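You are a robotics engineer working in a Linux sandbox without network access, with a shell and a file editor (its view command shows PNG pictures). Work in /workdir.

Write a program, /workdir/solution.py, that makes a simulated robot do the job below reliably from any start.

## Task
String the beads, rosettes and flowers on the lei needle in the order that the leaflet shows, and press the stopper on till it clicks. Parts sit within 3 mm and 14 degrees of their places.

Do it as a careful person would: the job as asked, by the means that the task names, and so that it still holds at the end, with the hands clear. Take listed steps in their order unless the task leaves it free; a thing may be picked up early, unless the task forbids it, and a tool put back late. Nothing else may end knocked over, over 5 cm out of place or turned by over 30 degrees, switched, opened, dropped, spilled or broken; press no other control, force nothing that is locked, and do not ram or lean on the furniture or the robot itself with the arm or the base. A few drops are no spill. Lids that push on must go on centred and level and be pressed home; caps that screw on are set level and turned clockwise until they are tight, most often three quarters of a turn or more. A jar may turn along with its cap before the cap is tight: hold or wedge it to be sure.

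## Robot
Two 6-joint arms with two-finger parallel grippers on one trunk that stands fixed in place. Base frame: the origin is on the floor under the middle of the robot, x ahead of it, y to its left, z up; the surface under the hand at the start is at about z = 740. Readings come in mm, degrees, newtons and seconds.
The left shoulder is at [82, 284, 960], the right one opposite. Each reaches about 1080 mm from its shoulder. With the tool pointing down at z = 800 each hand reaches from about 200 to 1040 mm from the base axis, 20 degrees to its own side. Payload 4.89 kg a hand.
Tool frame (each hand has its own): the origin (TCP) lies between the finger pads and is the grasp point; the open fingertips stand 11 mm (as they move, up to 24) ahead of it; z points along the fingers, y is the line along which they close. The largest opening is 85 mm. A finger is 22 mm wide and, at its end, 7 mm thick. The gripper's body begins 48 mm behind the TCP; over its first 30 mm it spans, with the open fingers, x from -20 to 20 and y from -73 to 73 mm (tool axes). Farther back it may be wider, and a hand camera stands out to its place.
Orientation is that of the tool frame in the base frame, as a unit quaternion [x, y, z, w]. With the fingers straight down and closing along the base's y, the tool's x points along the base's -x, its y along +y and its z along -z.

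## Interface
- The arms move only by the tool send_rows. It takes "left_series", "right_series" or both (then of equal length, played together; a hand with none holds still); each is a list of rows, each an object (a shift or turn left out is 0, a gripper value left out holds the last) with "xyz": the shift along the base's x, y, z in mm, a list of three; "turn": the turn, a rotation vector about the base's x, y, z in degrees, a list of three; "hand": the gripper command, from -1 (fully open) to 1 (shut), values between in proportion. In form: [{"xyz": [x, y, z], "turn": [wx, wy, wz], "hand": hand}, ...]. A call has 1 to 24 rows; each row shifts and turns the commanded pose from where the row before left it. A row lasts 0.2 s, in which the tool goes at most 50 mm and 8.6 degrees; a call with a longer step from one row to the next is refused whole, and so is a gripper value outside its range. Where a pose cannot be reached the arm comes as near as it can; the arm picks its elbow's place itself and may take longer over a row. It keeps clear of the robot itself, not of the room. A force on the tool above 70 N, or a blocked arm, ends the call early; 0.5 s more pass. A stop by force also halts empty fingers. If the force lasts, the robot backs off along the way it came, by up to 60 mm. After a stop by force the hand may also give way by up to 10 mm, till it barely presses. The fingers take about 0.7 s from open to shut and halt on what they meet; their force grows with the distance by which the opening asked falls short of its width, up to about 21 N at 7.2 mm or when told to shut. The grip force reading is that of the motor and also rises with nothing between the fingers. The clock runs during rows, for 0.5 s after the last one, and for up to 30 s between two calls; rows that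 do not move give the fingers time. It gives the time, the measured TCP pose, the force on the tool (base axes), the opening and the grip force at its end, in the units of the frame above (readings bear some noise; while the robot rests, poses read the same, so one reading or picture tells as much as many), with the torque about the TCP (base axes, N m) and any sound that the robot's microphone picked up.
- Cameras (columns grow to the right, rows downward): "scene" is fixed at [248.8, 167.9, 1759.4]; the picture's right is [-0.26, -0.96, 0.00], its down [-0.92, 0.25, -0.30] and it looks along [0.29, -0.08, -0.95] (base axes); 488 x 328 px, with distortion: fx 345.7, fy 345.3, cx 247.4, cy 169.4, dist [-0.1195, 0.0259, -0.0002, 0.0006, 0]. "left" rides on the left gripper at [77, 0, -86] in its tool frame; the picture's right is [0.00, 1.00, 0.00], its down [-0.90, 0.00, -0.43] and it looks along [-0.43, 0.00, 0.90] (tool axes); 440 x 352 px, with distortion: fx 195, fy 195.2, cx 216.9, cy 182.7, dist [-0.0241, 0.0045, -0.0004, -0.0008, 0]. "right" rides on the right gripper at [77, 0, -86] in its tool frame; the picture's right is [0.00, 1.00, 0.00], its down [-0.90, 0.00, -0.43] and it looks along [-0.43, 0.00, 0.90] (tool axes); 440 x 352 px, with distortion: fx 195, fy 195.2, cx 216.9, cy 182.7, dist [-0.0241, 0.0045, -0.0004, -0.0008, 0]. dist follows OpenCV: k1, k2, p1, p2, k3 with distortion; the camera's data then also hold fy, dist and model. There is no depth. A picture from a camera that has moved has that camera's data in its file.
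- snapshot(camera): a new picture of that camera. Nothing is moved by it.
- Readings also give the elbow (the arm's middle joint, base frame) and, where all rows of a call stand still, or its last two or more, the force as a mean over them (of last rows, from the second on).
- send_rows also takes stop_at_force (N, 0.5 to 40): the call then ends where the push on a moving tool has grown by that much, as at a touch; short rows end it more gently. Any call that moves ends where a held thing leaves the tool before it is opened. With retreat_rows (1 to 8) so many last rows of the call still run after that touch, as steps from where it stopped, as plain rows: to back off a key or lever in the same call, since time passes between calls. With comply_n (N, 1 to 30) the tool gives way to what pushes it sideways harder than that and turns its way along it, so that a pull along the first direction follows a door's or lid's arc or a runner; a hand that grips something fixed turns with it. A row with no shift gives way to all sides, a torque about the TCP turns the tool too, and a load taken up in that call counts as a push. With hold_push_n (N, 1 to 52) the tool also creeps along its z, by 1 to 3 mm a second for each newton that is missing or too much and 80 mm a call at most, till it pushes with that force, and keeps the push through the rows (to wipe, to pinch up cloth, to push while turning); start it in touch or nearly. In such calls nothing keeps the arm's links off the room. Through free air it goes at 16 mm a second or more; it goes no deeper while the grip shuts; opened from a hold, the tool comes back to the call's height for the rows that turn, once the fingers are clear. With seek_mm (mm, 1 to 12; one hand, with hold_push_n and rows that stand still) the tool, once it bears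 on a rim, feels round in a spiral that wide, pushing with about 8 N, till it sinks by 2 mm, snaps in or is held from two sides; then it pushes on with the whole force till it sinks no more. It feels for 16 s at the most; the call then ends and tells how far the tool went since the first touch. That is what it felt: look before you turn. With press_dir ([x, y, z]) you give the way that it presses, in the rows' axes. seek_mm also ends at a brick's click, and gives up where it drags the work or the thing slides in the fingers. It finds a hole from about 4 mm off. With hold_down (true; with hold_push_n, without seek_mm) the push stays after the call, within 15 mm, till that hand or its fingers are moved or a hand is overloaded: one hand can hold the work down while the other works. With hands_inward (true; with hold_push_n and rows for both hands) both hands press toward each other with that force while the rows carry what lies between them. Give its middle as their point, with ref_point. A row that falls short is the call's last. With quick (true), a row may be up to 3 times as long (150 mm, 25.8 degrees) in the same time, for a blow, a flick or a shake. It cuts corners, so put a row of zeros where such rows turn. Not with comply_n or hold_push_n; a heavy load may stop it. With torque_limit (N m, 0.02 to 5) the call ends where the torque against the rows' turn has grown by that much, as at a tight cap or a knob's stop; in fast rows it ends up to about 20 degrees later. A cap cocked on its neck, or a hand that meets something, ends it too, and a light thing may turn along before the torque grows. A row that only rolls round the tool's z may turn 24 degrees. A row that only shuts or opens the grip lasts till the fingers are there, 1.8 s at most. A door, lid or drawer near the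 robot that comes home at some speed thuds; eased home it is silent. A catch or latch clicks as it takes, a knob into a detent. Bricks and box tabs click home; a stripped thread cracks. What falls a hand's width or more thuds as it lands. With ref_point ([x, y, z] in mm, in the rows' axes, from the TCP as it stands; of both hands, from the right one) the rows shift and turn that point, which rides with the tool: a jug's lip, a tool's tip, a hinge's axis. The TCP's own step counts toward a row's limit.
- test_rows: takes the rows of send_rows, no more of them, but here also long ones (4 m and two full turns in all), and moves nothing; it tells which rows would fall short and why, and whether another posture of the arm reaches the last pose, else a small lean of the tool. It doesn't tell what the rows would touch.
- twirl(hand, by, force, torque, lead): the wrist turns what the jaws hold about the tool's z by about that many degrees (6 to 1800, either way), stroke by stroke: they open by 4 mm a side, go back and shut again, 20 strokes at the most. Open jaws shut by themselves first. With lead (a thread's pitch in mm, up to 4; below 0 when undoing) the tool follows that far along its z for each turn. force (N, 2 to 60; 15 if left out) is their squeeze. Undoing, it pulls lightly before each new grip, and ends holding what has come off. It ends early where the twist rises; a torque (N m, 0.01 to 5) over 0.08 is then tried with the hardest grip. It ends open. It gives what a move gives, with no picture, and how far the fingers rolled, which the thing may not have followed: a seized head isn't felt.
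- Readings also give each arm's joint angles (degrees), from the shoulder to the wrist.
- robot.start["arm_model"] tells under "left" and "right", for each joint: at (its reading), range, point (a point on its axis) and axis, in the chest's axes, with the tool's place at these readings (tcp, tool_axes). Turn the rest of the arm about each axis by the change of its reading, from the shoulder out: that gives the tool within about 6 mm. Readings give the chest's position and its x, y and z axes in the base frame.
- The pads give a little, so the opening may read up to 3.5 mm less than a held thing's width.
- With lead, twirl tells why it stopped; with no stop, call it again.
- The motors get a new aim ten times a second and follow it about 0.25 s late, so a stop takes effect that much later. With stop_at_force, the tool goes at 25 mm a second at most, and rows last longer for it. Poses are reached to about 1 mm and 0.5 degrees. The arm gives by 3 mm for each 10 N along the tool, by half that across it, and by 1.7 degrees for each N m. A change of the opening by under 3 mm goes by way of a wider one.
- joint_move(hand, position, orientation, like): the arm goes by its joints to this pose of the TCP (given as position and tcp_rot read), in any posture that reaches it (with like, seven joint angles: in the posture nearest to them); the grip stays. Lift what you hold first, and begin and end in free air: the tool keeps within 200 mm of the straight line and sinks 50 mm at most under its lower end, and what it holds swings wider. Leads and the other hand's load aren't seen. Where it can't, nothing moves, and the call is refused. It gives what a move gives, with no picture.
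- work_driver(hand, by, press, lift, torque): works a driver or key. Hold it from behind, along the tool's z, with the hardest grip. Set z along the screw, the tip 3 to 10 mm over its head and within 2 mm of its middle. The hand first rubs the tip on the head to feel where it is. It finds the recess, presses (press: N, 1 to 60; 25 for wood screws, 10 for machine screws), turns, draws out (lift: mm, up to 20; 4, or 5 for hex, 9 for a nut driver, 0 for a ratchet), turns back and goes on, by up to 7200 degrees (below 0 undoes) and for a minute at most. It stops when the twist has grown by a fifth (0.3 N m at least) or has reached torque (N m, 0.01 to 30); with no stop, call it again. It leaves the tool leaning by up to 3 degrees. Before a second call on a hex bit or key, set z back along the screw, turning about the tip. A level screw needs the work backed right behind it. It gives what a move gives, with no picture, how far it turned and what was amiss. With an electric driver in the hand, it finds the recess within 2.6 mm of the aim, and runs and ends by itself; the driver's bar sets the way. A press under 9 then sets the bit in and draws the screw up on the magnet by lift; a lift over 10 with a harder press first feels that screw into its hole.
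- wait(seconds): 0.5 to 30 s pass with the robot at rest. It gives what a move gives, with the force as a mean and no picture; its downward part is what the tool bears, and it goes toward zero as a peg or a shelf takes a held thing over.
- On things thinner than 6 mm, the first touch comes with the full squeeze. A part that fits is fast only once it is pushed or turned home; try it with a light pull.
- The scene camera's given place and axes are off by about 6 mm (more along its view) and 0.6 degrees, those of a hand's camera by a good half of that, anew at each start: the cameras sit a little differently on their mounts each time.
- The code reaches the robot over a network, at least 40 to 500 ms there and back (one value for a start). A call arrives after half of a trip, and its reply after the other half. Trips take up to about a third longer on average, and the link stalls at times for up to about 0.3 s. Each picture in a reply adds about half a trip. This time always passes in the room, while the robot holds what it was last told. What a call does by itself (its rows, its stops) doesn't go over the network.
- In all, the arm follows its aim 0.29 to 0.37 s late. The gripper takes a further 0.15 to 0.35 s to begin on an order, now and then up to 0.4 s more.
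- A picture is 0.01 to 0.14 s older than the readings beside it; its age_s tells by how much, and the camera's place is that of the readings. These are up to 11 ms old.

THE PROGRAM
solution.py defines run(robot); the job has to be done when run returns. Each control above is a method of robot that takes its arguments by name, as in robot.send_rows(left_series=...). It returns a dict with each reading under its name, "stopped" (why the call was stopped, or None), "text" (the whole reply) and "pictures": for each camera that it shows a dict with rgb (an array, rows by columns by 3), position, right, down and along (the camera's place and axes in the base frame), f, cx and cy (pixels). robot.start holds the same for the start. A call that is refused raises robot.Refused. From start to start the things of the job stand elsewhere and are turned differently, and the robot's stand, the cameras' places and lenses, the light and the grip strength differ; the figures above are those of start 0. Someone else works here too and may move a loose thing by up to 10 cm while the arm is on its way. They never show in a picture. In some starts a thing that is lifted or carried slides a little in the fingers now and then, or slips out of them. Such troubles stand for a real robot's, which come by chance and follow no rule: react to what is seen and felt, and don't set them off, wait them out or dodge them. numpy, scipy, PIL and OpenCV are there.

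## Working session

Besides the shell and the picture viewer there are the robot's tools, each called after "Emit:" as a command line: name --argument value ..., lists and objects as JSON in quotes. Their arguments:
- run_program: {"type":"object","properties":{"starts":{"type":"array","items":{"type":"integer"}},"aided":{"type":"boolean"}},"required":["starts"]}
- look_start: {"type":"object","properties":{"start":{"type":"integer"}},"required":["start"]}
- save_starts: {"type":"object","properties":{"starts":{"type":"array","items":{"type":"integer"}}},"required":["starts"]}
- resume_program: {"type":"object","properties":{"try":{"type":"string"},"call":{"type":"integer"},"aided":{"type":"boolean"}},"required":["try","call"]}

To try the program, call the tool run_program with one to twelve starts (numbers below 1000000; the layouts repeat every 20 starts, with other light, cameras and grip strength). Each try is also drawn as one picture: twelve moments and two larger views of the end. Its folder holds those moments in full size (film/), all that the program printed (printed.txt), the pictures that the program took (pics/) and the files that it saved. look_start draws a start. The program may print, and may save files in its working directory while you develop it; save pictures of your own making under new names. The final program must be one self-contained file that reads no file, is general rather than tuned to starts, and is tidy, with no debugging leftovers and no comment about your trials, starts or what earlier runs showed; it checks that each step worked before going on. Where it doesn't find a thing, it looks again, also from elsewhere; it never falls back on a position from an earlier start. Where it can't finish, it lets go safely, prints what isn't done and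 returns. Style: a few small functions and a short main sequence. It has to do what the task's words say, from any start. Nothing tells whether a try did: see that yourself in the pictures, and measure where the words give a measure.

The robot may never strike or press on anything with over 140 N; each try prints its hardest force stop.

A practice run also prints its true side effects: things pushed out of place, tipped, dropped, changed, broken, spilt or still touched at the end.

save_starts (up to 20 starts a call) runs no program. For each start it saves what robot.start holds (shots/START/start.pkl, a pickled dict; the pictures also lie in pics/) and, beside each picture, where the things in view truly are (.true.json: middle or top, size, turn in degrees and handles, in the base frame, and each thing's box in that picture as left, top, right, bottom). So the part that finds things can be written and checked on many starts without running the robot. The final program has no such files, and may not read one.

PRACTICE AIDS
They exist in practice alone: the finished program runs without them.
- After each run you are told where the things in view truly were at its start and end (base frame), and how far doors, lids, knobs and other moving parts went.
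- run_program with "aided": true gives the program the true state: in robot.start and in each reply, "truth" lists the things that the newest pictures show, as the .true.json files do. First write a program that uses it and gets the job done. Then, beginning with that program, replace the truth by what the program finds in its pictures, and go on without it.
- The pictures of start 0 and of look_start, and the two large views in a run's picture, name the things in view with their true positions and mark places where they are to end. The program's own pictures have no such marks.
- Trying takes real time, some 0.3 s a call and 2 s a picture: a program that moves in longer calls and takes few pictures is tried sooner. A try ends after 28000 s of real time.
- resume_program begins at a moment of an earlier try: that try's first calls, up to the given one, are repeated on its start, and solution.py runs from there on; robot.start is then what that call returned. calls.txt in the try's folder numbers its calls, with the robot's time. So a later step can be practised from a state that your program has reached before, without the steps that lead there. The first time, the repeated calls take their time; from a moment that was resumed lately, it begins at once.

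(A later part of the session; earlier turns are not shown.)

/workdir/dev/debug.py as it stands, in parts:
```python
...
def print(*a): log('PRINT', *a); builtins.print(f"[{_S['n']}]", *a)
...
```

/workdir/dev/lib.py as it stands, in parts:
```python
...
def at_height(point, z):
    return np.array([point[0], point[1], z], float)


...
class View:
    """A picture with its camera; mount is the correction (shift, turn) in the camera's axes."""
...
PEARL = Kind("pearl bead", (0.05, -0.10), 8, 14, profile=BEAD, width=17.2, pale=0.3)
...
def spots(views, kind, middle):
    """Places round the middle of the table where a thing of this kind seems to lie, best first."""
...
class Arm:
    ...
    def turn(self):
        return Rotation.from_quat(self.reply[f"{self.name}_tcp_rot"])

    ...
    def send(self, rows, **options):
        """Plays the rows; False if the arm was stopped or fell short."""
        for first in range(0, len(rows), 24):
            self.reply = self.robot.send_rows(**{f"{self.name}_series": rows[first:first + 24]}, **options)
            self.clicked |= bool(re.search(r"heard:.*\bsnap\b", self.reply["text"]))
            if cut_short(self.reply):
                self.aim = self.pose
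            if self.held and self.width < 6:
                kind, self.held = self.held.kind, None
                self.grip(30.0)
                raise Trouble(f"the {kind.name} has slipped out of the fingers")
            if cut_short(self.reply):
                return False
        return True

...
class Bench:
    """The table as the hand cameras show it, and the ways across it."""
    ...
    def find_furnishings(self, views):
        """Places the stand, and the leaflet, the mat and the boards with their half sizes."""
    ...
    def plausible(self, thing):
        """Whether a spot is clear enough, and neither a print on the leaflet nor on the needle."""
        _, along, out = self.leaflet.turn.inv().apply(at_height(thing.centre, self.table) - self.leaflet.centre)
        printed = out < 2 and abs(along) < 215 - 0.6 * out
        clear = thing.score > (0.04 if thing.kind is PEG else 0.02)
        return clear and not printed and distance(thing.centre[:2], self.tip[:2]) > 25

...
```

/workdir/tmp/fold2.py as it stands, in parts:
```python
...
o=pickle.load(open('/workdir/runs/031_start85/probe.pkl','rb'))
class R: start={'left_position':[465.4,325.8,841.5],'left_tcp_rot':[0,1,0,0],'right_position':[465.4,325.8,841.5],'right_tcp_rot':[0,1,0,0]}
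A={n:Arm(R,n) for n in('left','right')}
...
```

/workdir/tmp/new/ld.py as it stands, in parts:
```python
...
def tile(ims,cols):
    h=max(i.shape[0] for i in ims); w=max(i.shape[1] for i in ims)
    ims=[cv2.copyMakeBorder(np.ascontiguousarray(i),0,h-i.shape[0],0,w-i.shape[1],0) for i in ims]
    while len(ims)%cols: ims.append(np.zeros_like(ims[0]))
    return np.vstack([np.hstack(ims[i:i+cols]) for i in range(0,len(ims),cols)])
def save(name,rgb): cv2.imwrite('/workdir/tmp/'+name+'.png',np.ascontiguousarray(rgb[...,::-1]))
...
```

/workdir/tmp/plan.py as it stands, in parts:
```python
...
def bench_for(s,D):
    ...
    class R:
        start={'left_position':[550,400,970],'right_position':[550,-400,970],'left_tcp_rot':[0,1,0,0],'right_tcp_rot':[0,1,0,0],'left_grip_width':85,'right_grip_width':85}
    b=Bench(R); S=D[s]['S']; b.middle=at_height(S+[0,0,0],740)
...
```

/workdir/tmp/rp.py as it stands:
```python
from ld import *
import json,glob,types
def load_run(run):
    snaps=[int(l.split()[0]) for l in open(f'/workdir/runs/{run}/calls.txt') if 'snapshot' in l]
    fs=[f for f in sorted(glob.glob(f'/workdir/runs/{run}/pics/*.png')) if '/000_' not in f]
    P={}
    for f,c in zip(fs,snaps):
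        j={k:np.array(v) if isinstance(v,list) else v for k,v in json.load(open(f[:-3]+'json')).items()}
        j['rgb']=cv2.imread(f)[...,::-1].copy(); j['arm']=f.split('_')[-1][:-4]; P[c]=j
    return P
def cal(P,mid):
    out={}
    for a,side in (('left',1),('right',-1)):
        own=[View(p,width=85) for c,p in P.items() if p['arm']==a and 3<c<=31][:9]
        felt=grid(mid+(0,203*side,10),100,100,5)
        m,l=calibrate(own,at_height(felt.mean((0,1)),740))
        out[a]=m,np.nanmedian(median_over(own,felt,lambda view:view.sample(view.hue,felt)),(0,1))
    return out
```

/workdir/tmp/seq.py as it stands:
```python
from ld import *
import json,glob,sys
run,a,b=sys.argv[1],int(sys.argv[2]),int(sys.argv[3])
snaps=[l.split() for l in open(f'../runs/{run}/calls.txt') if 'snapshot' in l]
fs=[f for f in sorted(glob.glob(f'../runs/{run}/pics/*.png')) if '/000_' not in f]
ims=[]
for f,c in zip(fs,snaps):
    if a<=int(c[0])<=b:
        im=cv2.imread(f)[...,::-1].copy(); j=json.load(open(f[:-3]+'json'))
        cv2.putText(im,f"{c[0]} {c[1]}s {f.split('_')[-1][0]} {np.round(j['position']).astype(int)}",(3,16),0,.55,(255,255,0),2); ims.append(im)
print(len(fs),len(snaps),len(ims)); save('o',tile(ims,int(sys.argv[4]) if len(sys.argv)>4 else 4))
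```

Emit:
run_program --starts '[100,101,102,103,104,105,106,107,108,109]'

```text
start 100: the program ran to its end; ended at 850 s after 526 calls; force stops 0; side effects: none; picture: runs/032_start100/film.png
truly, at the start (base frame, mm): glass bead middle [755.0, 250.0, 747.0], turned -38.0 degrees; ribbon rosette middle [670.0, 198.0, 762.0], turned -73.0 degrees; lei flower middle [570.0, -261.0, 761.0], turned -56.0 degrees; pearl bead middle [513.0, -122.0, 757.0], turned 63.0 degrees; ribbon rosette middle [670.0, 290.0, 762.0], turned -22.0 degrees; lei flower middle [670.0, -176.0, 761.0], turned -5.0 degrees; glass bead middle [500.0, 267.0, 757.0], turned -78.0 degrees; ribbon rosette middle [570.0, 198.0, 762.0], turned 29.0 degrees; lei flower middle [570.0, -176.0, 761.0], turned 46.0 degrees; pearl bead middle [470.0, 118.0, 747.0], turned -109.0 degrees; ribbon rosette middle [570.0, 290.0, 762.0], turned 80.0 degrees; lei flower middle [670.0, -261.0, 761.0], turned 97.0 degrees; glass bead middle [670.0, 358.0, 748.0], turned 173.0 degrees; needle stopper middle [737.0, -276.0, 760.0], turned -40.0 degrees; lei needle stand middle [610.0, 10.0, 820.0], turned -90.0 degrees; strand cutting mat middle [620.0, 10.0, 741.0], turned -90.0 degrees
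truly, at the end (base frame, mm): glass bead middle [611.0, 12.0, 825.0], turned -38.0 degrees; ribbon rosette middle [611.0, 13.0, 860.0], turned 46.0 degrees; lei flower middle [611.0, 12.0, 791.0], turned 2.0 degrees; ribbon rosette middle [611.0, 13.0, 835.0], turned 0.0 degrees; lei flower middle [611.0, 13.0, 816.0], turned -46.0 degrees; glass bead middle [610.0, 12.0, 875.0], turned -72.0 degrees; ribbon rosette middle [611.0, 13.0, 786.0], turned -88.0 degrees; lei flower middle [611.0, 13.0, 841.0], turned 90.0 degrees; pearl bead middle [610.0, 12.0, 850.0], turned -118.0 degrees; ribbon rosette middle [611.0, 13.0, 810.0], turned -46.0 degrees; lei flower middle [610.0, 12.0, 865.0], turned 135.0 degrees; needle stopper middle [610.0, 12.0, 895.0], turned -35.0 degrees; strand rosette board middle [620.0, 213.0, 751.0], turned -90.0 degrees; strand petal board middle [620.0, -193.0, 751.0], turned -90.0 degrees
Trying again: the pearl bead is not where it was.

start 101: the program ran to its end; ended at 790 s after 479 calls; force stops 0; side effects: none; picture: runs/032_start101/film.png
truly, at the start (base frame, mm): glass bead middle [502.0, -15.0, 750.0], turned -106.0 degrees; ribbon rosette middle [673.0, 203.0, 762.0], turned -76.0 degrees; lei flower middle [574.0, -265.0, 761.0], turned -55.0 degrees; pearl bead middle [467.0, -59.0, 747.0], turned 166.0 degrees; ribbon rosette middle [679.0, 295.0, 762.0], turned -25.0 degrees; lei flower middle [672.0, -177.0, 761.0], turned -4.0 degrees; glass bead middle [762.0, 268.0, 747.0], turned -96.0 degrees; ribbon rosette middle [573.0, 209.0, 762.0], turned 26.0 degrees; lei flower middle [572.0, -180.0, 761.0], turned 47.0 degrees; pearl bead middle [599.0, -354.0, 747.0], turned -79.0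 degrees; ribbon rosette middle [579.0, 301.0, 762.0], turned 77.0 degrees; lei flower middle [674.0, -262.0, 761.0], turned 98.0 degrees; glass bead middle [686.0, 383.0, 747.0], turned 172.0 degrees; needle stopper middle [670.0, -82.0, 760.0], turned 37.0 degrees; strand petal board middle [622.0, -196.0, 751.0], turned -89.0 degrees; strand rosette board middle [624.0, 221.0, 751.0], turned -93.0 degrees
truly, at the end (base frame, mm): glass bead middle [609.0, 7.0, 875.0], turned -106.0 degrees; ribbon rosette middle [609.0, 8.0, 860.0], turned 45.0 degrees; lei flower middle [609.0, 8.0, 791.0], turned 1.0 degrees; pearl bead middle [609.0, 8.0, 850.0], turned 167.0 degrees; ribbon rosette middle [609.0, 8.0, 835.0], turned -8.0 degrees; lei flower middle [609.0, 8.0, 816.0], turned -47.0 degrees; glass bead middle [609.0, 8.0, 825.0], turned -106.0 degrees; ribbon rosette middle [609.0, 8.0, 786.0], turned -89.0 degrees; lei flower middle [609.0, 8.0, 841.0], turned 90.0 degrees; ribbon rosette middle [609.0, 8.0, 810.0], turned -45.0 degrees; lei flower middle [610.0, 8.0, 865.0], turned 135.0 degrees; needle stopper middle [610.0, 8.0, 895.0], turned 66.0 degrees; strand rosette board middle [623.0, 221.0, 751.0], turned -93.0 degrees; strand petal board middle [622.0, -197.0, 751.0], turned -89.0 degrees

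start 102: the program ran to its end; ended at 1008 s after 653 calls; force stops 0; side effects: none; picture: runs/032_start102/film.png
truly, at the start (base frame, mm): glass bead middle [906.0, 312.0, 748.0], turned -77.0 degrees; ribbon rosette middle [820.0, 198.0, 762.0], turned -73.0 degrees; lei flower middle [711.0, -266.0, 761.0], turned -60.0 degrees; pearl bead middle [691.0, 5.0, 750.0], turned -18.0 degrees; ribbon rosette middle [820.0, 290.0, 762.0], turned -22.0 degrees; lei flower middle [817.0, -188.0, 761.0], turned -9.0 degrees; glass bead middle [856.0, 86.0, 757.0], turned -83.0 degrees; ribbon rosette middle [720.0, 198.0, 762.0], turned 29.0 degrees; lei flower middle [717.0, -182.0, 761.0], turned 42.0 degrees; pearl bead middle [607.0, 84.0, 747.0], turned -178.0 degrees; ribbon rosette middle [720.0, 290.0, 762.0], turned 80.0 degrees; lei flower middle [811.0, -273.0, 761.0], turned 93.0 degrees; glass bead middle [832.0, 33.0, 750.0], turned -38.0 degrees; needle stopper middle [851.0, -109.0, 761.0], turned 104.0 degrees; strand petal board middle [766.0, -202.0, 751.0], turned -94.0 degrees; lei needle stand middle [760.0, 10.0, 820.0], turned -90.0 degrees
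truly, at the end (base frame, mm): ribbon rosette middle [758.0, 10.0, 860.0], turned 45.0 degrees; lei flower middle [758.0, 11.0, 791.0], turned 0.0 degrees; ribbon rosette middle [758.0, 11.0, 786.0], turned -90.0 degrees; lei flower middle [759.0, 10.0, 816.0], turned -46.0 degrees; glass bead middle [758.0, 11.0, 875.0], turned -84.0 degrees; ribbon rosette middle [758.0, 11.0, 835.0], turned 2.0 degrees; lei flower middle [758.0, 10.0, 841.0], turned 92.0 degrees; ribbon rosette middle [758.0, 11.0, 811.0], turned -44.0 degrees; lei flower middle [758.0, 10.0, 865.0], turned 136.0 degrees; needle stopper middle [758.0, 10.0, 895.0], turned 98.0 degrees; strand rosette board middle [770.0, 213.0, 751.0], turned -90.0 degrees; strand petal board middle [766.0, -202.0, 751.0], turned -94.0 degrees
Trying again: the glass bead does not go onto the needle.

start 103: the program ran to its end; ended at 1063 s after 560 calls; force stops 0; side effects: none; picture: runs/032_start103/film.png
truly, at the start (base frame, mm): glass bead middle [420.0, 345.0, 747.0], turned 105.0 degrees; ribbon rosette middle [620.0, 299.0, 762.0], turned -73.0 degrees; lei flower middle [520.0, -160.0, 761.0], turned -56.0 degrees; pearl bead middle [610.0, -246.0, 747.0], turned 65.0 degrees; ribbon rosette middle [620.0, 391.0, 762.0], turned -22.0 degrees; lei flower middle [620.0, -75.0, 761.0], turned -5.0 degrees; glass bead middle [483.0, 114.0, 750.0], turned -92.0 degrees; ribbon rosette middle [520.0, 299.0, 762.0], turned 29.0 degrees; lei flower middle [520.0, -75.0, 761.0], turned 46.0 degrees; pearl bead middle [418.0, -151.0, 748.0], turned -79.0 degrees; ribbon rosette middle [520.0, 391.0, 762.0], turned 80.0 degrees; lei flower middle [620.0, -160.0, 761.0],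 turned 97.0 degrees; glass bead middle [451.0, 168.0, 750.0], turned -33.0 degrees; needle stopper middle [422.0, 206.0, 750.0], turned 13.0 degrees; strand rosette board middle [570.0, 313.0, 751.0], turned -90.0 degrees; strand petal board middle [570.0, -93.0, 751.0], turned -90.0 degrees
truly, at the end (base frame, mm): ribbon rosette middle [561.0, 110.0, 860.0], turned 45.0 degrees; lei flower middle [561.0, 110.0, 791.0], turned -1.0 degrees; ribbon rosette middle [561.0, 110.0, 835.0], turned 1.0 degrees; lei flower middle [561.0, 110.0, 816.0], turned -46.0 degrees; glass bead middle [560.0, 110.0, 875.0], turned -100.0 degrees; ribbon rosette middle [561.0, 110.0, 811.0], turned -46.0 degrees; lei flower middle [561.0, 110.0, 841.0], turned 91.0 degrees; ribbon rosette middle [561.0, 110.0, 786.0], turned -91.0 degrees; lei flower middle [561.0, 111.0, 866.0], turned 135.0 degrees; needle stopper middle [560.0, 110.0, 895.0], turned 20.0 degrees; strand rosette board middle [570.0, 313.0, 751.0], turned -90.0 degrees; lei needle stand middle [560.0, 110.0, 820.0], turned -90.0 degrees; strand cutting mat middle [570.0, 110.0, 741.0], turned -90.0 degrees; strand petal board middle [570.0, -93.0, 751.0], turned -90.0 degrees
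Trying again: the stopper has moved.

start 104: the program ran to its end; ended at 847 s after 538 calls; force stops 0; side effects: none; picture: runs/032_start104/film.png
truly, at the start (base frame, mm): glass bead middle [757.0, 127.0, 748.0], turned 100.0 degrees; ribbon rosette middle [670.0, 199.0, 762.0], turned -73.0 degrees; lei flower middle [570.0, -261.0, 761.0], turned -56.0 degrees; pearl bead middle [485.0, -303.0, 747.0], turned 143.0 degrees; ribbon rosette middle [670.0, 291.0, 762.0], turned -22.0 degrees; lei flower middle [670.0, -176.0, 762.0], turned -5.0 degrees; glass bead middle [614.0, 388.0, 747.0], turned -170.0 degrees; ribbon rosette middle [570.0, 199.0, 762.0], turned 29.0 degrees; lei flower middle [570.0, -176.0, 761.0], turned 46.0 degrees; pearl bead middle [711.0, -57.0, 749.0], turned 154.0 degrees; ribbon rosette middle [570.0, 291.0, 762.0], turned 80.0 degrees; lei flower middle [670.0, -261.0, 761.0], turned 97.0 degrees; glass bead middle [755.0, 275.0, 747.0], turned 145.0 degrees; needle stopper middle [464.0, -17.0, 750.0], turned -70.0 degrees; strand petal board middle [620.0, -193.0, 751.0], turned -90.0 degrees; lei needle stand middle [610.0, 10.0, 820.0], turned -90.0 degrees
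truly, at the end (base frame, mm): ribbon rosette middle [610.0, 11.0, 835.0], turned 0.0 degrees; lei flower middle [610.0, 10.0, 791.0], turned 5.0 degrees; pearl bead middle [609.0, 11.0, 850.0], turned 154.0 degrees; ribbon rosette middle [609.0, 10.0, 860.0], turned 48.0 degrees; lei flower middle [609.0, 10.0, 816.0], turned -45.0 degrees; ribbon rosette middle [609.0, 10.0, 810.0], turned -45.0 degrees; lei flower middle [609.0, 11.0, 841.0], turned 92.0 degrees; ribbon rosette middle [609.0, 11.0, 786.0], turned -91.0 degrees; lei flower middle [609.0, 11.0, 865.0], turned 135.0 degrees; glass bead middle [610.0, 10.0, 875.0], turned 162.0 degrees; needle stopper middle [610.0, 10.0, 895.0], turned -65.0 degrees; strand rosette board middle [619.0, 213.0, 751.0], turned -90.0 degrees; strand petal board middle [620.0, -193.0, 751.0], turned -90.0 degrees

start 105: the program ran to its end; ended at 902 s after 505 calls; force stops 0; side effects: none; picture: runs/032_start105/film.png
truly, at the start (base frame, mm): glass bead middle [436.0, 260.0, 749.0], turned -122.0 degrees; ribbon rosette middle [620.0, 248.0, 762.0], turned -73.0 degrees; lei flower middle [520.0, -210.0, 761.0], turned -56.0 degrees; pearl bead middle [645.0, 9.0, 750.0], turned 59.0 degrees; ribbon rosette middle [620.0, 341.0, 762.0], turned -22.0 degrees; lei flower middle [620.0, -125.0, 761.0], turned -5.0 degrees; glass bead middle [610.0, 440.0, 747.0], turned 10.0 degrees; ribbon rosette middle [520.0, 249.0, 762.0], turned 29.0 degrees; lei flower middle [520.0, -125.0, 761.0], turned 46.0 degrees; pearl bead middle [411.0, 165.0, 747.0], turned 128.0 degrees; ribbon rosette middle [520.0, 341.0, 762.0], turned 80.0 degrees; lei flower middle [620.0, -210.0, 761.0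], turned 97.0 degrees; glass bead middle [488.0, 102.0, 750.0], turned -92.0 degrees; needle stopper middle [539.0, -23.0, 760.0], turned -80.0 degrees; strand petal board middle [570.0, -143.0, 751.0], turned -90.0 degrees; lei needle stand middle [560.0, 60.0, 820.0], turned -90.0 degrees
truly, at the end (base frame, mm): ribbon rosette middle [561.0, 60.0, 835.0], turned 1.0 degrees; lei flower middle [561.0, 60.0, 865.0], turned -45.0 degrees; ribbon rosette middle [561.0, 60.0, 811.0], turned -46.0 degrees; lei flower middle [561.0, 60.0, 816.0], turned -46.0 degrees; ribbon rosette middle [561.0, 60.0, 860.0], turned 46.0 degrees; lei flower middle [560.0, 60.0, 841.0], turned 91.0 degrees; ribbon rosette middle [560.0, 60.0, 786.0], turned -91.0 degrees; lei flower middle [560.0, 60.0, 791.0], turned 179.0 degrees; glass bead middle [561.0, 59.0, 875.0], turned -73.0 degrees; needle stopper middle [561.0, 60.0, 895.0], turned -140.0 degrees; strand rosette board middle [569.0, 262.0, 751.0], turned -90.0 degrees; strand petal board middle [570.0, -143.0, 751.0], turned -90.0 degrees; lei needle stand middle [561.0, 60.0, 820.0], turned -90.0 degrees; strand cutting mat middle [570.0, 60.0, 741.0], turned -90.0 degrees

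start 106: the program ran to its end; ended at 699 s after 394 calls; force stops 2, the hardest at 80 N; side effects: none; picture: runs/032_start106/film.png
truly, at the start (base frame, mm): glass bead middle [562.0, 47.0, 747.0], turned 34.0 degrees; ribbon rosette middle [770.0, 148.0, 762.0], turned -73.0 degrees; lei flower middle [670.0, -310.0, 761.0], turned -56.0 degrees; pearl bead middle [816.0, -162.0, 757.0], turned 126.0 degrees; ribbon rosette middle [770.0, 240.0, 762.0], turned -22.0 degrees; lei flower middle [770.0, -225.0, 761.0], turned -5.0 degrees; glass bead middle [804.0, 64.0, 757.0], turned -171.0 degrees; ribbon rosette middle [670.0, 148.0, 762.0], turned 29.0 degrees; lei flower middle [670.0, -225.0, 761.0], turned 46.0 degrees; pearl bead middle [562.0, -159.0, 747.0], turned 54.0 degrees; ribbon rosette middle [670.0, 240.0, 762.0], turned 80.0 degrees; lei flower middle [770.0, -310.0, 761.0], turned 97.0 degrees; glass bead middle [587.0, -45.0, 747.0], turned -76.0 degrees; needle stopper middle [829.0, -78.0, 753.0], turned 166.0 degrees; strand petal board middle [720.0, -243.0, 751.0], turned -90.0 degrees; strand rosette board middle [720.0, 163.0, 751.0], turned -90.0 degrees
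truly, at the end (base frame, mm): glass bead middle [711.0, -40.0, 776.0], turned 29.0 degrees; ribbon rosette middle [770.0, 148.0, 762.0], turned -73.0 degrees; lei flower middle [670.0, -310.0, 761.0], turned -56.0 degrees; pearl bead middle [816.0, -162.0, 757.0], turned 126.0 degrees; ribbon rosette middle [770.0, 240.0, 762.0], turned -22.0 degrees; lei flower middle [770.0, -225.0, 761.0], turned -5.0 degrees; glass bead middle [804.0, 64.0, 757.0], turned -171.0 degrees; ribbon rosette middle [670.0, 148.0, 762.0], turned 29.0 degrees; lei flower middle [670.0, -225.0, 761.0], turned 46.0 degrees; pearl bead middle [562.0, -159.0, 747.0], turned 54.0 degrees; ribbon rosette middle [711.0, -40.0, 786.0], turned -90.0 degrees; lei flower middle [711.0, -40.0, 791.0], turned 179.0 degrees; glass bead middle [587.0, -45.0, 747.0], turned -76.0 degrees; needle stopper middle [829.0, -78.0, 753.0], turned 166.0 degrees; strand petal board middle [720.0, -243.0, 751.0], turned -90.0 degrees; strand rosette board middle [720.0, 163.0, 751.0], turned -90.0 degrees
Trying again: the pearl bead has moved.
Trying again: the right hand was held up on its way.
Trying again: the fingers have no room at the pearl bead.
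Trying again: the pearl bead is not where it was.
Trying again: the pearl bead has moved.
Trying again: the fingers met something beside the pearl bead.
Trying again: the fingers have no room at the pearl bead.
Not done: the pearl bead has moved; 3 of 14 parts are on the needle.

start 107: the program ran to its end; ended at 812 s after 517 calls; force stops 0; side effects: none; picture: runs/032_start107/film.png
truly, at the start (base frame, mm): glass bead middle [869.0, 181.0, 757.0], turned -172.0 degrees; ribbon rosette middle [820.0, 248.0, 762.0], turned -73.0 degrees; lei flower middle [720.0, -211.0, 761.0], turned -56.0 degrees; pearl bead middle [903.0, -101.0, 749.0], turned -176.0 degrees; ribbon rosette middle [820.0, 340.0, 762.0], turned -22.0 degrees; lei flower middle [820.0, -126.0, 761.0], turned -5.0 degrees; glass bead middle [636.0, 373.0, 747.0], turned 118.0 degrees; ribbon rosette middle [720.0, 248.0, 762.0], turned 29.0 degrees; lei flower middle [720.0, -126.0, 761.0], turned 46.0 degrees; pearl bead middle [853.0, 5.0, 750.0], turned -8.0 degrees; ribbon rosette middle [720.0, 340.0, 762.0], turned 80.0 degrees; lei flower middle [820.0, -211.0, 761.0], turned 97.0 degrees; glass bead middle [878.0, 106.0, 750.0], turned -175.0 degrees; needle stopper middle [635.0, 25.0, 750.0], turned -154.0 degrees; strand petal board middle [770.0, -143.0, 751.0], turned -90.0 degrees; strand rosette board middle [770.0, 263.0, 751.0], turned -90.0 degrees
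truly, at the end (base frame, mm): glass bead middle [761.0, 58.0, 875.0], turned -161.0 degrees; ribbon rosette middle [761.0, 58.0, 860.0], turned 42.0 degrees; lei flower middle [760.0, 58.0, 865.0], turned -45.0 degrees; ribbon rosette middle [761.0, 58.0, 810.0], turned -44.0 degrees; lei flower middle [761.0, 58.0, 816.0], turned -44.0 degrees; ribbon rosette middle [761.0, 59.0, 835.0], turned 0.0 degrees; lei flower middle [761.0, 59.0, 841.0], turned 90.0 degrees; ribbon rosette middle [761.0, 58.0, 786.0], turned -89.0 degrees; lei flower middle [761.0, 58.0, 791.0], turned -179.0 degrees; needle stopper middle [761.0, 58.0, 895.0], turned -161.0 degrees; strand rosette board middle [770.0, 263.0, 751.0], turned -90.0 degrees; strand petal board middle [771.0, -142.0, 751.0], turned -90.0 degrees; lei needle stand middle [761.0, 58.0, 820.0], turned -90.0 degrees; strand cutting mat middle [771.0, 59.0, 741.0], turned -90.0 degrees

start 108: the program ran to its end; ended at 924 s after 592 calls; force stops 0; side effects: none; picture: runs/032_start108/film.png
truly, at the start (base frame, mm): glass bead middle [777.0, 168.0, 750.0], turned 60.0 degrees; ribbon rosette middle [720.0, 298.0, 762.0], turned -73.0 degrees; lei flower middle [620.0, -161.0, 761.0], turned -56.0 degrees; pearl bead middle [530.0, -200.0, 747.0], turned -85.0 degrees; ribbon rosette middle [720.0, 390.0, 762.0], turned -22.0 degrees; lei flower middle [720.0, -76.0, 761.0], turned -5.0 degrees; glass bead middle [576.0, 132.0, 750.0], turned 112.0 degrees; ribbon rosette middle [620.0, 299.0, 762.0], turned 29.0 degrees; lei flower middle [620.0, -76.0, 761.0], turned 46.0 degrees; pearl bead middle [788.0, -119.0, 757.0], turned 167.0 degrees; ribbon rosette middle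 [620.0, 391.0, 762.0], turned 80.0 degrees; lei flower middle [720.0, -161.0, 761.0], turned 97.0 degrees; glass bead middle [835.0, 318.0, 748.0], turned 57.0 degrees; needle stopper middle [740.0, 142.0, 753.0], turned 69.0 degrees; strand petal board middle [670.0, -93.0, 751.0], turned -90.0 degrees; strand rosette board middle [670.0, 313.0, 751.0], turned -90.0 degrees
truly, at the end (base frame, mm): ribbon rosette middle [662.0, 111.0, 860.0], turned 41.0 degrees; lei flower middle [662.0, 111.0, 791.0], turned -3.0 degrees; ribbon rosette middle [662.0, 111.0, 811.0], turned -44.0 degrees; lei flower middle [662.0, 110.0, 816.0], turned -45.0 degrees; glass bead middle [662.0, 111.0, 875.0], turned 107.0 degrees; ribbon rosette middle [662.0, 110.0, 835.0], turned 0.0 degrees; lei flower middle [662.0, 111.0, 841.0], turned 90.0 degrees; ribbon rosette middle [663.0, 111.0, 786.0], turned -93.0 degrees; lei flower middle [662.0, 111.0, 865.0], turned 135.0 degrees; needle stopper middle [662.0, 111.0, 895.0], turned 88.0 degrees; strand rosette board middle [671.0, 313.0, 751.0], turned -90.0 degrees; lei needle stand middle [662.0, 111.0, 820.0], turned -90.0 degrees; strand cutting mat middle [671.0, 111.0, 741.0], turned -90.0 degrees; strand petal board middle [670.0, -93.0, 751.0], turned -90.0 degrees
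Trying again: the fingers met something beside the glass bead.
Trying again: the fingers met something beside the glass bead.

start 109: the program ran to its end; ended at 766 s after 494 calls; force stops 0; side effects: none; picture: runs/032_start109/film.png
truly, at the start (base frame, mm): glass bead middle [506.0, -191.0, 747.0], turned 10.0 degrees; ribbon rosette middle [720.0, 99.0, 762.0], turned -73.0 degrees; lei flower middle [620.0, -360.0, 761.0], turned -56.0 degrees; pearl bead middle [676.0, -448.0, 747.0], turned -111.0 degrees; ribbon rosette middle [720.0, 191.0, 762.0], turned -22.0 degrees; lei flower middle [720.0, -275.0, 761.0], turned -5.0 degrees; glass bead middle [507.0, 40.0, 747.0], turned 38.0 degrees; ribbon rosette middle [620.0, 99.0, 762.0], turned 29.0 degrees; lei flower middle [620.0, -275.0, 761.0], turned 46.0 degrees; pearl bead middle [533.0, -267.0, 747.0], turned 125.0 degrees; ribbon rosette middle [620.0, 191.0, 762.0], turned 80.0 degrees; lei flower middle [720.0, -360.0, 761.0], turned 97.0 degrees; glass bead middle [741.0, -93.0, 750.0], turned -105.0 degrees; needle stopper middle [575.0, -157.0, 752.0], turned -160.0 degrees; strand rosette board middle [670.0, 113.0, 751.0], turned -90.0 degrees; lei needle stand middle [660.0, -90.0, 820.0], turned -90.0 degrees
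truly, at the end (base frame, mm): ribbon rosette middle [659.0, -90.0, 860.0], turned 45.0 degrees; lei flower middle [660.0, -90.0, 791.0], turned 0.0 degrees; ribbon rosette middle [660.0, -90.0, 835.0], turned 0.0 degrees; lei flower middle [659.0, -90.0, 816.0], turned -44.0 degrees; ribbon rosette middle [660.0, -90.0, 810.0], turned -44.0 degrees; lei flower middle [659.0, -90.0, 841.0], turned 90.0 degrees; pearl bead middle [660.0, -90.0, 850.0], turned 134.0 degrees; ribbon rosette middle [660.0, -90.0, 786.0], turned -90.0 degrees; lei flower middle [660.0, -90.0, 865.0], turned 135.0 degrees; glass bead middle [659.0, -90.0, 875.0], turned 120.0 degrees; needle stopper middle [660.0, -90.0, 895.0], turned 121.0 degrees; strand petal board middle [670.0, -293.0, 751.0], turned -90.0 degrees; strand rosette board middle [670.0, 113.0, 751.0], turned -90.0 degrees; lei needle stand middle [660.0, -90.0, 820.0], turned -90.0 degrees; strand cutting mat middle [670.0, -90.0, 741.0], turned -90.0 degrees
```

```bash
cd /workdir; cat runs/032_start106/calls.txt | sed -n 120,394p | tr '\n' ';' | sed 's/send_rows/R/g; s/snapshot/S/g; s/ s / /g'; cd tmp; python seq.py 032_start106 125 200 5
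```

```text
120 191.0 R;121 192.6 R;122 192.6 S;123 193.8 R;124 193.9 S;125 198.8 R;126 198.9 S;127 200.8 R;128 200.9 S;129 204.4 R;130 204.5 S;131 208.6 R;132 211.3 R;133 211.4 S;134 213.6 R;135 213.7 S;136 216.3 R;137 216.3 S;138 221.5 R;139 222.8 R;140 224.0 R;141 225.1 R;142 225.2 S;143 227.2 R;144 228.3 R;145 230.1 R;146 231.6 R;147 233.1 R;148 236.2 R;149 236.3 S;150 239.0 R;151 239.1 S;152 242.2 R;153 242.3 S;154 244.2 R;155 245.3 R;156 246.5 R;157 247.6 R;158 248.7 R;159 253.4 R;160 257.8 R;161 259.3 R;162 261.6 R;163 263.1 R;164 263.2 S;165 264.4 R;166 264.5 S;167 268.6 R;168 268.7 S;169 271.3 R;170 271.4 S;171 275.1 R;172 275.1 S;173 280.4 R;174 281.7 R;175 282.8 R;176 284.0 R;177 285.1 R;178 285.2 S;179 287.0 R;180 290.0 R;181 292.3 R;182 292.4 S;183 292.5 S;184 294.1 R;185 294.2 S;186 294.3 S;187 296.1 R;188 296.2 S;189 296.3 S;190 298.1 R;191 298.2 S;192 298.3 S;193 299.9 R;194 300.0 S;195 300.1 S;196 319.3 R;197 321.4 R;198 321.5 S;199 325.8 R;200 325.9 S;201 328.4 R;202 328.5 S;203 329.6 R;204 333.7 R;205 336.0 R;206 336.1 S;207 336.2 S;208 338.0 R;209 338.0 S;210 338.2 S;211 340.0 R;212 340.1 S;213 340.2 S;214 341.9 R;215 342.0 S;216 342.1 S;217 343.7 R;218 343.8 S;219 343.9 S;220 366.3 R;221 368.4 R;222 368.5 S;223 372.2 R;224 372.3 S;225 375.1 R;226 375.1 S;227 378.8 R;228 378.9 S;229 384.9 R;230 385.0 S;231 387.2 R;232 387.2 S;233 392.9 R;234 394.6 R;235 394.7 S;236 402.9 R;237 405.2 R;238 405.3 S;239 405.4 S;240 407.0 R;241 407.1 S;242 407.2 S;243 409.0 R;244 409.1 S;245 409.2 S;246 411.0 R;247 411.1 S;248 411.2 S;249 412.8 R;250 412.9 S;251 413.0 S;252 433.0 R;253 435.4 R;254 435.5 S;255 439.4 R;256 439.4 S;257 442.9 R;258 442.9 S;259 444.7 R;260 444.8 S;261 450.8 R;262 450.8 S;263 452.4 R;264 452.5 S;265 455.0 R;266 455.1 S;267 459.6 R;268 461.9 R;269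 462.0 S;270 462.1 S;271 463.7 R;272 463.8 S;273 463.9 S;274 465.7 R;275 465.8 S;276 465.9 S;277 467.7 R;278 467.7 S;279 467.9 S;280 469.5 R;281 469.5 S;282 469.7 S;283 490.4 R;284 492.4 R;285 492.4 S;286 496.7 R;287 496.8 S;288 498.4 R;289 498.5 S;290 503.0 R;291 503.0 S;292 508.0 R;293 509.3 R;294 510.4 R;295 511.5 R;296 512.6 R;297 513.8 R;298 513.9 S;299 517.2 R;300 519.5 R;301 519.5 S;302 519.7 S;303 521.3 R;304 521.4 S;305 521.5 S;306 523.3 R;307 523.4 S;308 523.5 S;309 525.3 R;310 525.4 S;311 525.5 S;312 527.1 R;313 527.1 S;314 527.3 S;315 550.6 R;316 552.8 R;317 552.9 S;318 557.1 R;319 557.2 S;320 560.0 R;321 560.1 S;322 564.7 R;323 564.8 S;324 570.8 R;325 572.1 R;326 573.2 R;327 575.0 R;328 576.0 R;329 576.0 S;330 577.0 R;331 580.2 R;332 582.5 R;333 582.6 S;334 582.7 S;335 584.3 R;336 584.4 S;337 584.5 S;338 586.4 R;339 586.5 S;340 586.6 S;341 588.4 R;342 588.5 S;343 588.6 S;344 590.1 R;345 590.2 S;346 590.3 S;347 606.2 R;348 609.4 R;349 609.5 S;350 614.4 R;351 614.5 S;352 617.5 R;353 617.6 S;354 619.8 R;355 619.9 S;356 625.9 R;357 626.0 S;358 628.1 R;359 628.2 S;360 633.6 R;361 633.7 S;362 641.5 R;363 643.8 R;364 643.9 S;365 644.0 S;366 645.5 R;367 645.6 S;368 645.8 S;369 647.5 R;370 647.6 S;371 647.8 S;372 649.5 R;373 649.6 S;374 649.8 S;375 651.3 R;376 651.4 S;377 651.5 S;378 669.2 R;379 672.0 R;380 672.1 S;381 676.3 R;382 676.4 S;383 678.0 R;384 678.1 S;385 682.5 R;386 682.6 S;387 689.5 R;388 690.8 R;389 692.0 R;390 693.2 R;391 694.3 R;392 695.5 R;393 695.5 S;394 698.8 R;168 168 28
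```

View /workdir/tmp/o.png

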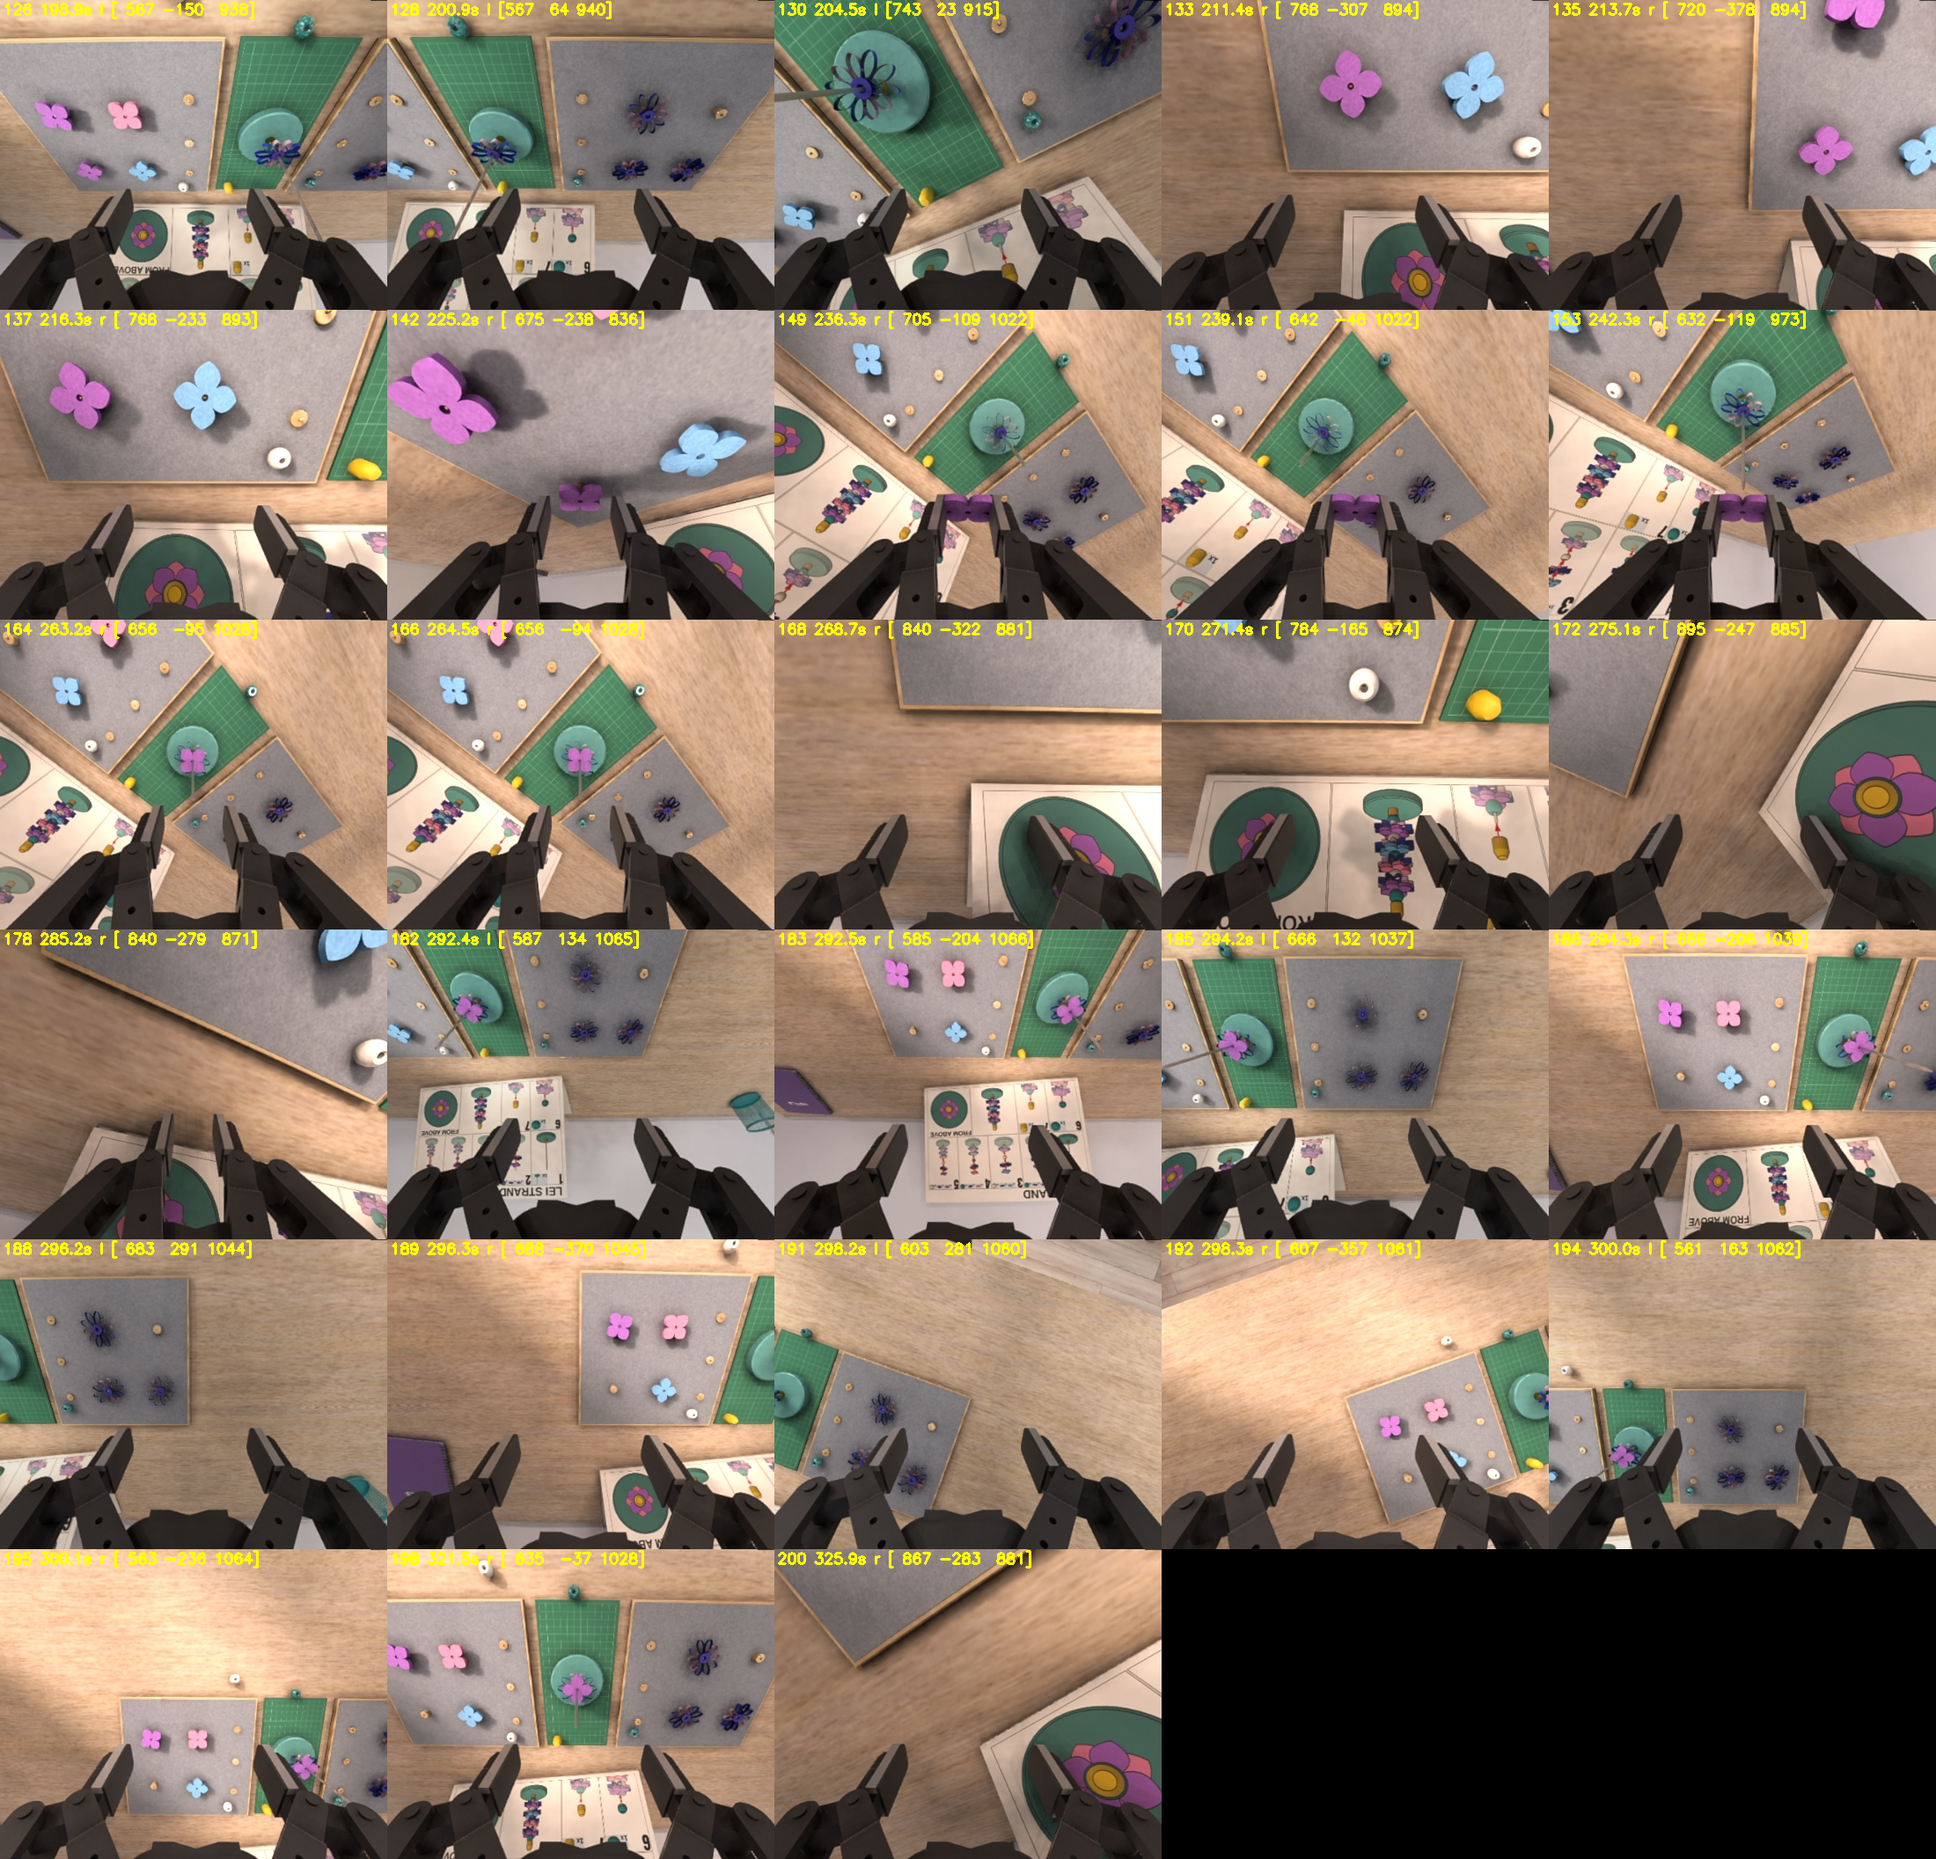

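```bash
cd /workdir/tmp && cat > f106.py <<'EOF'
from rp import *
import lib
np.set_printoptions(precision=2,suppress=True,linewidth=200)
P=load_run('032_start106')
sel=[200,202,224,226,228,230,232,235,256,260,264,266,287,291,298,319,323,329,351,361]
ims=[]
for c in sel:
    im=P[c]['rgb'].copy(); cv2.putText(im,f"{c} {P[c]['arm'][0]} {np.round(P[c]['position']).astype(int)}",(3,16),0,.55,(255,255,0),2); ims.append(cv2.resize(im,None,fx=.8,fy=.8,interpolation=cv2.INTER_AREA))
save('o',tile(ims,5))
mid=np.array([720,-40,740.]); C=cal(P,mid); pickle.dump(C,open('c106.pkl','wb')); print(C)
V=lambda c:View(P[c],C[P[c]['arm']][0],85,C[P[c]['arm']][1])
class R: start={'left_position':[550,400,970],'right_position':[550,-400,970],'left_tcp_rot':[0,1,0,0],'right_tcp_rot':[0,1,0,0],'left_grip_width':85,'right_grip_width':85}
b=Bench(R); b.middle=mid
first=[c for c in P if 3<c<=31]
for name,cs in (('first',first),('again',[c for c in P if 182<=c<=195]),('again2',[c for c in P if 206<=c<=219])):
    vs=[V(c) for c in cs]
    b.find_furnishings(vs[-10:])
    print(name,'leaflet',b.leaflet.centre,b.leaflet.turn.as_euler('ZYX',degrees=True),b.leaflet.score.mean())
    for t in spots(vs,PEARL,mid)[:12]:
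        print('   ',t.centre,round(t.score,3),b.plausible(t),b.leaflet.turn.inv().apply(at_height(t.centre,740)-b.leaflet.centre))
EOF
python f106.py
```

```text
{'left': (array([ 1.07, -0.01, -5.84,  0.21, -0.2 ,  0.06]), array([0.03, 0.02], dtype=float32)), 'right': (array([-2.03, -3.56,  2.18, -0.06, -0.09, -0.3 ]), array([ 0.08, -0.01], dtype=float32))}
first leaflet [ 979.3  -105.64  874.  ] [ -1.01 -60.     0.  ] 0.11027767255928851
    [ 896. -252.  752.] 0.033 True [-156.4  -147.81    2.89]
    [900.  60. 752.] 0.029 True [-157.15  164.22    4.2 ]
    [ 836. -128.  752.] 0.028 True [-187.49  -24.88   56.74]
    [904. -14. 752.] 0.023 False [-154.5   90.3   -0.4]
    [ 990. -288.  752.] 0.023 False [-109.09 -182.14  -79.05]
    [898. -32. 752.] 0.022 True [-157.34   72.2     4.52]
    [ 820. -158.  752.] 0.021 True [-195.22  -55.16   70.14]
    [804.  40. 752.] 0.017 False [-204.97  142.53   87.02]
    [838.  48. 752.] 0.014 False [-188.04  151.12   57.7 ]
    [ 898. -128.  752.] 0.014 False [-156.49  -23.79    3.05]
    [ 682. -366.  752.] 0.012 False [-262.38 -265.56  186.45]
    [ 648. -366.  752.] 0.012 False [-279.37 -266.16  215.89]
again leaflet [1001.37    3.26  874.  ] [  5.54 -60.    -0.  ] 0.08136241321377616
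    [1002. -254.  752.] 0.038 True [-128.16 -256.12  -46.02]
    [912.  44. 752.] 0.037 True [-158.55   49.18    6.62]
    [ 936. -128.  752.] 0.036 False [-154.92 -124.33    0.33]
    [ 950. -250.  752.] 0.035 True [-153.85 -247.11   -1.53]
    [922. -40. 752.] 0.032 True [-157.64  -35.39    5.03]
    [ 838. -128.  752.] 0.028 True [-203.69 -114.86   84.8 ]
    [804.  40. 752.] 0.022 True [-212.5    55.64  100.05]
    [ 820. -164.  752.] 0.02 False [-214.39 -148.95  103.33]
    [918.  20. 752.] 0.019 False [-156.73   24.72    3.46]
    [1018. -144.  752.] 0.018 False [-114.88 -148.18  -69.02]
    [ 580. -374.  752.] 0.018 False [-343.97 -334.78  327.77]
    [972. 472. 752.] 0.017 False [-108.02  469.39  -80.9 ]
again2 leaflet [1033.5   -99.48  874.  ] [  0.85 -60.     0.  ] 0.05812345236873919
    [952.  66. 752.] 0.038 False [-155.57  166.67    1.46]
    [1018.   78.  752.] 0.034 False [-122.49  177.69  -55.85]
    [ 958. -118.  752.] 0.032 False [-153.93  -17.4    -1.38]
    [ 836. -128.  752.] 0.032 True [-215.    -25.59  104.39]
    [952. -22. 752.] 0.027 True [-156.22   78.68    2.58]
    [972.  58. 752.] 0.025 False [-145.63  158.38  -15.76]
    [ 958. -242.  752.] 0.022 False [-154.85 -141.39    0.2 ]
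    [838.  46. 752.] 0.019 False [-212.71  148.36  100.43]
    [ 838. -360.  752.] 0.019 False [-215.71 -257.6   105.63]
    [1018. -146.  752.] 0.018 False [-124.14  -46.28  -52.98]
    [ 648. -366.  752.] 0.018 False [-310.75 -260.79  270.23]
    [ 682. -366.  752.] 0.017 False [-293.75 -261.29  240.79]
```

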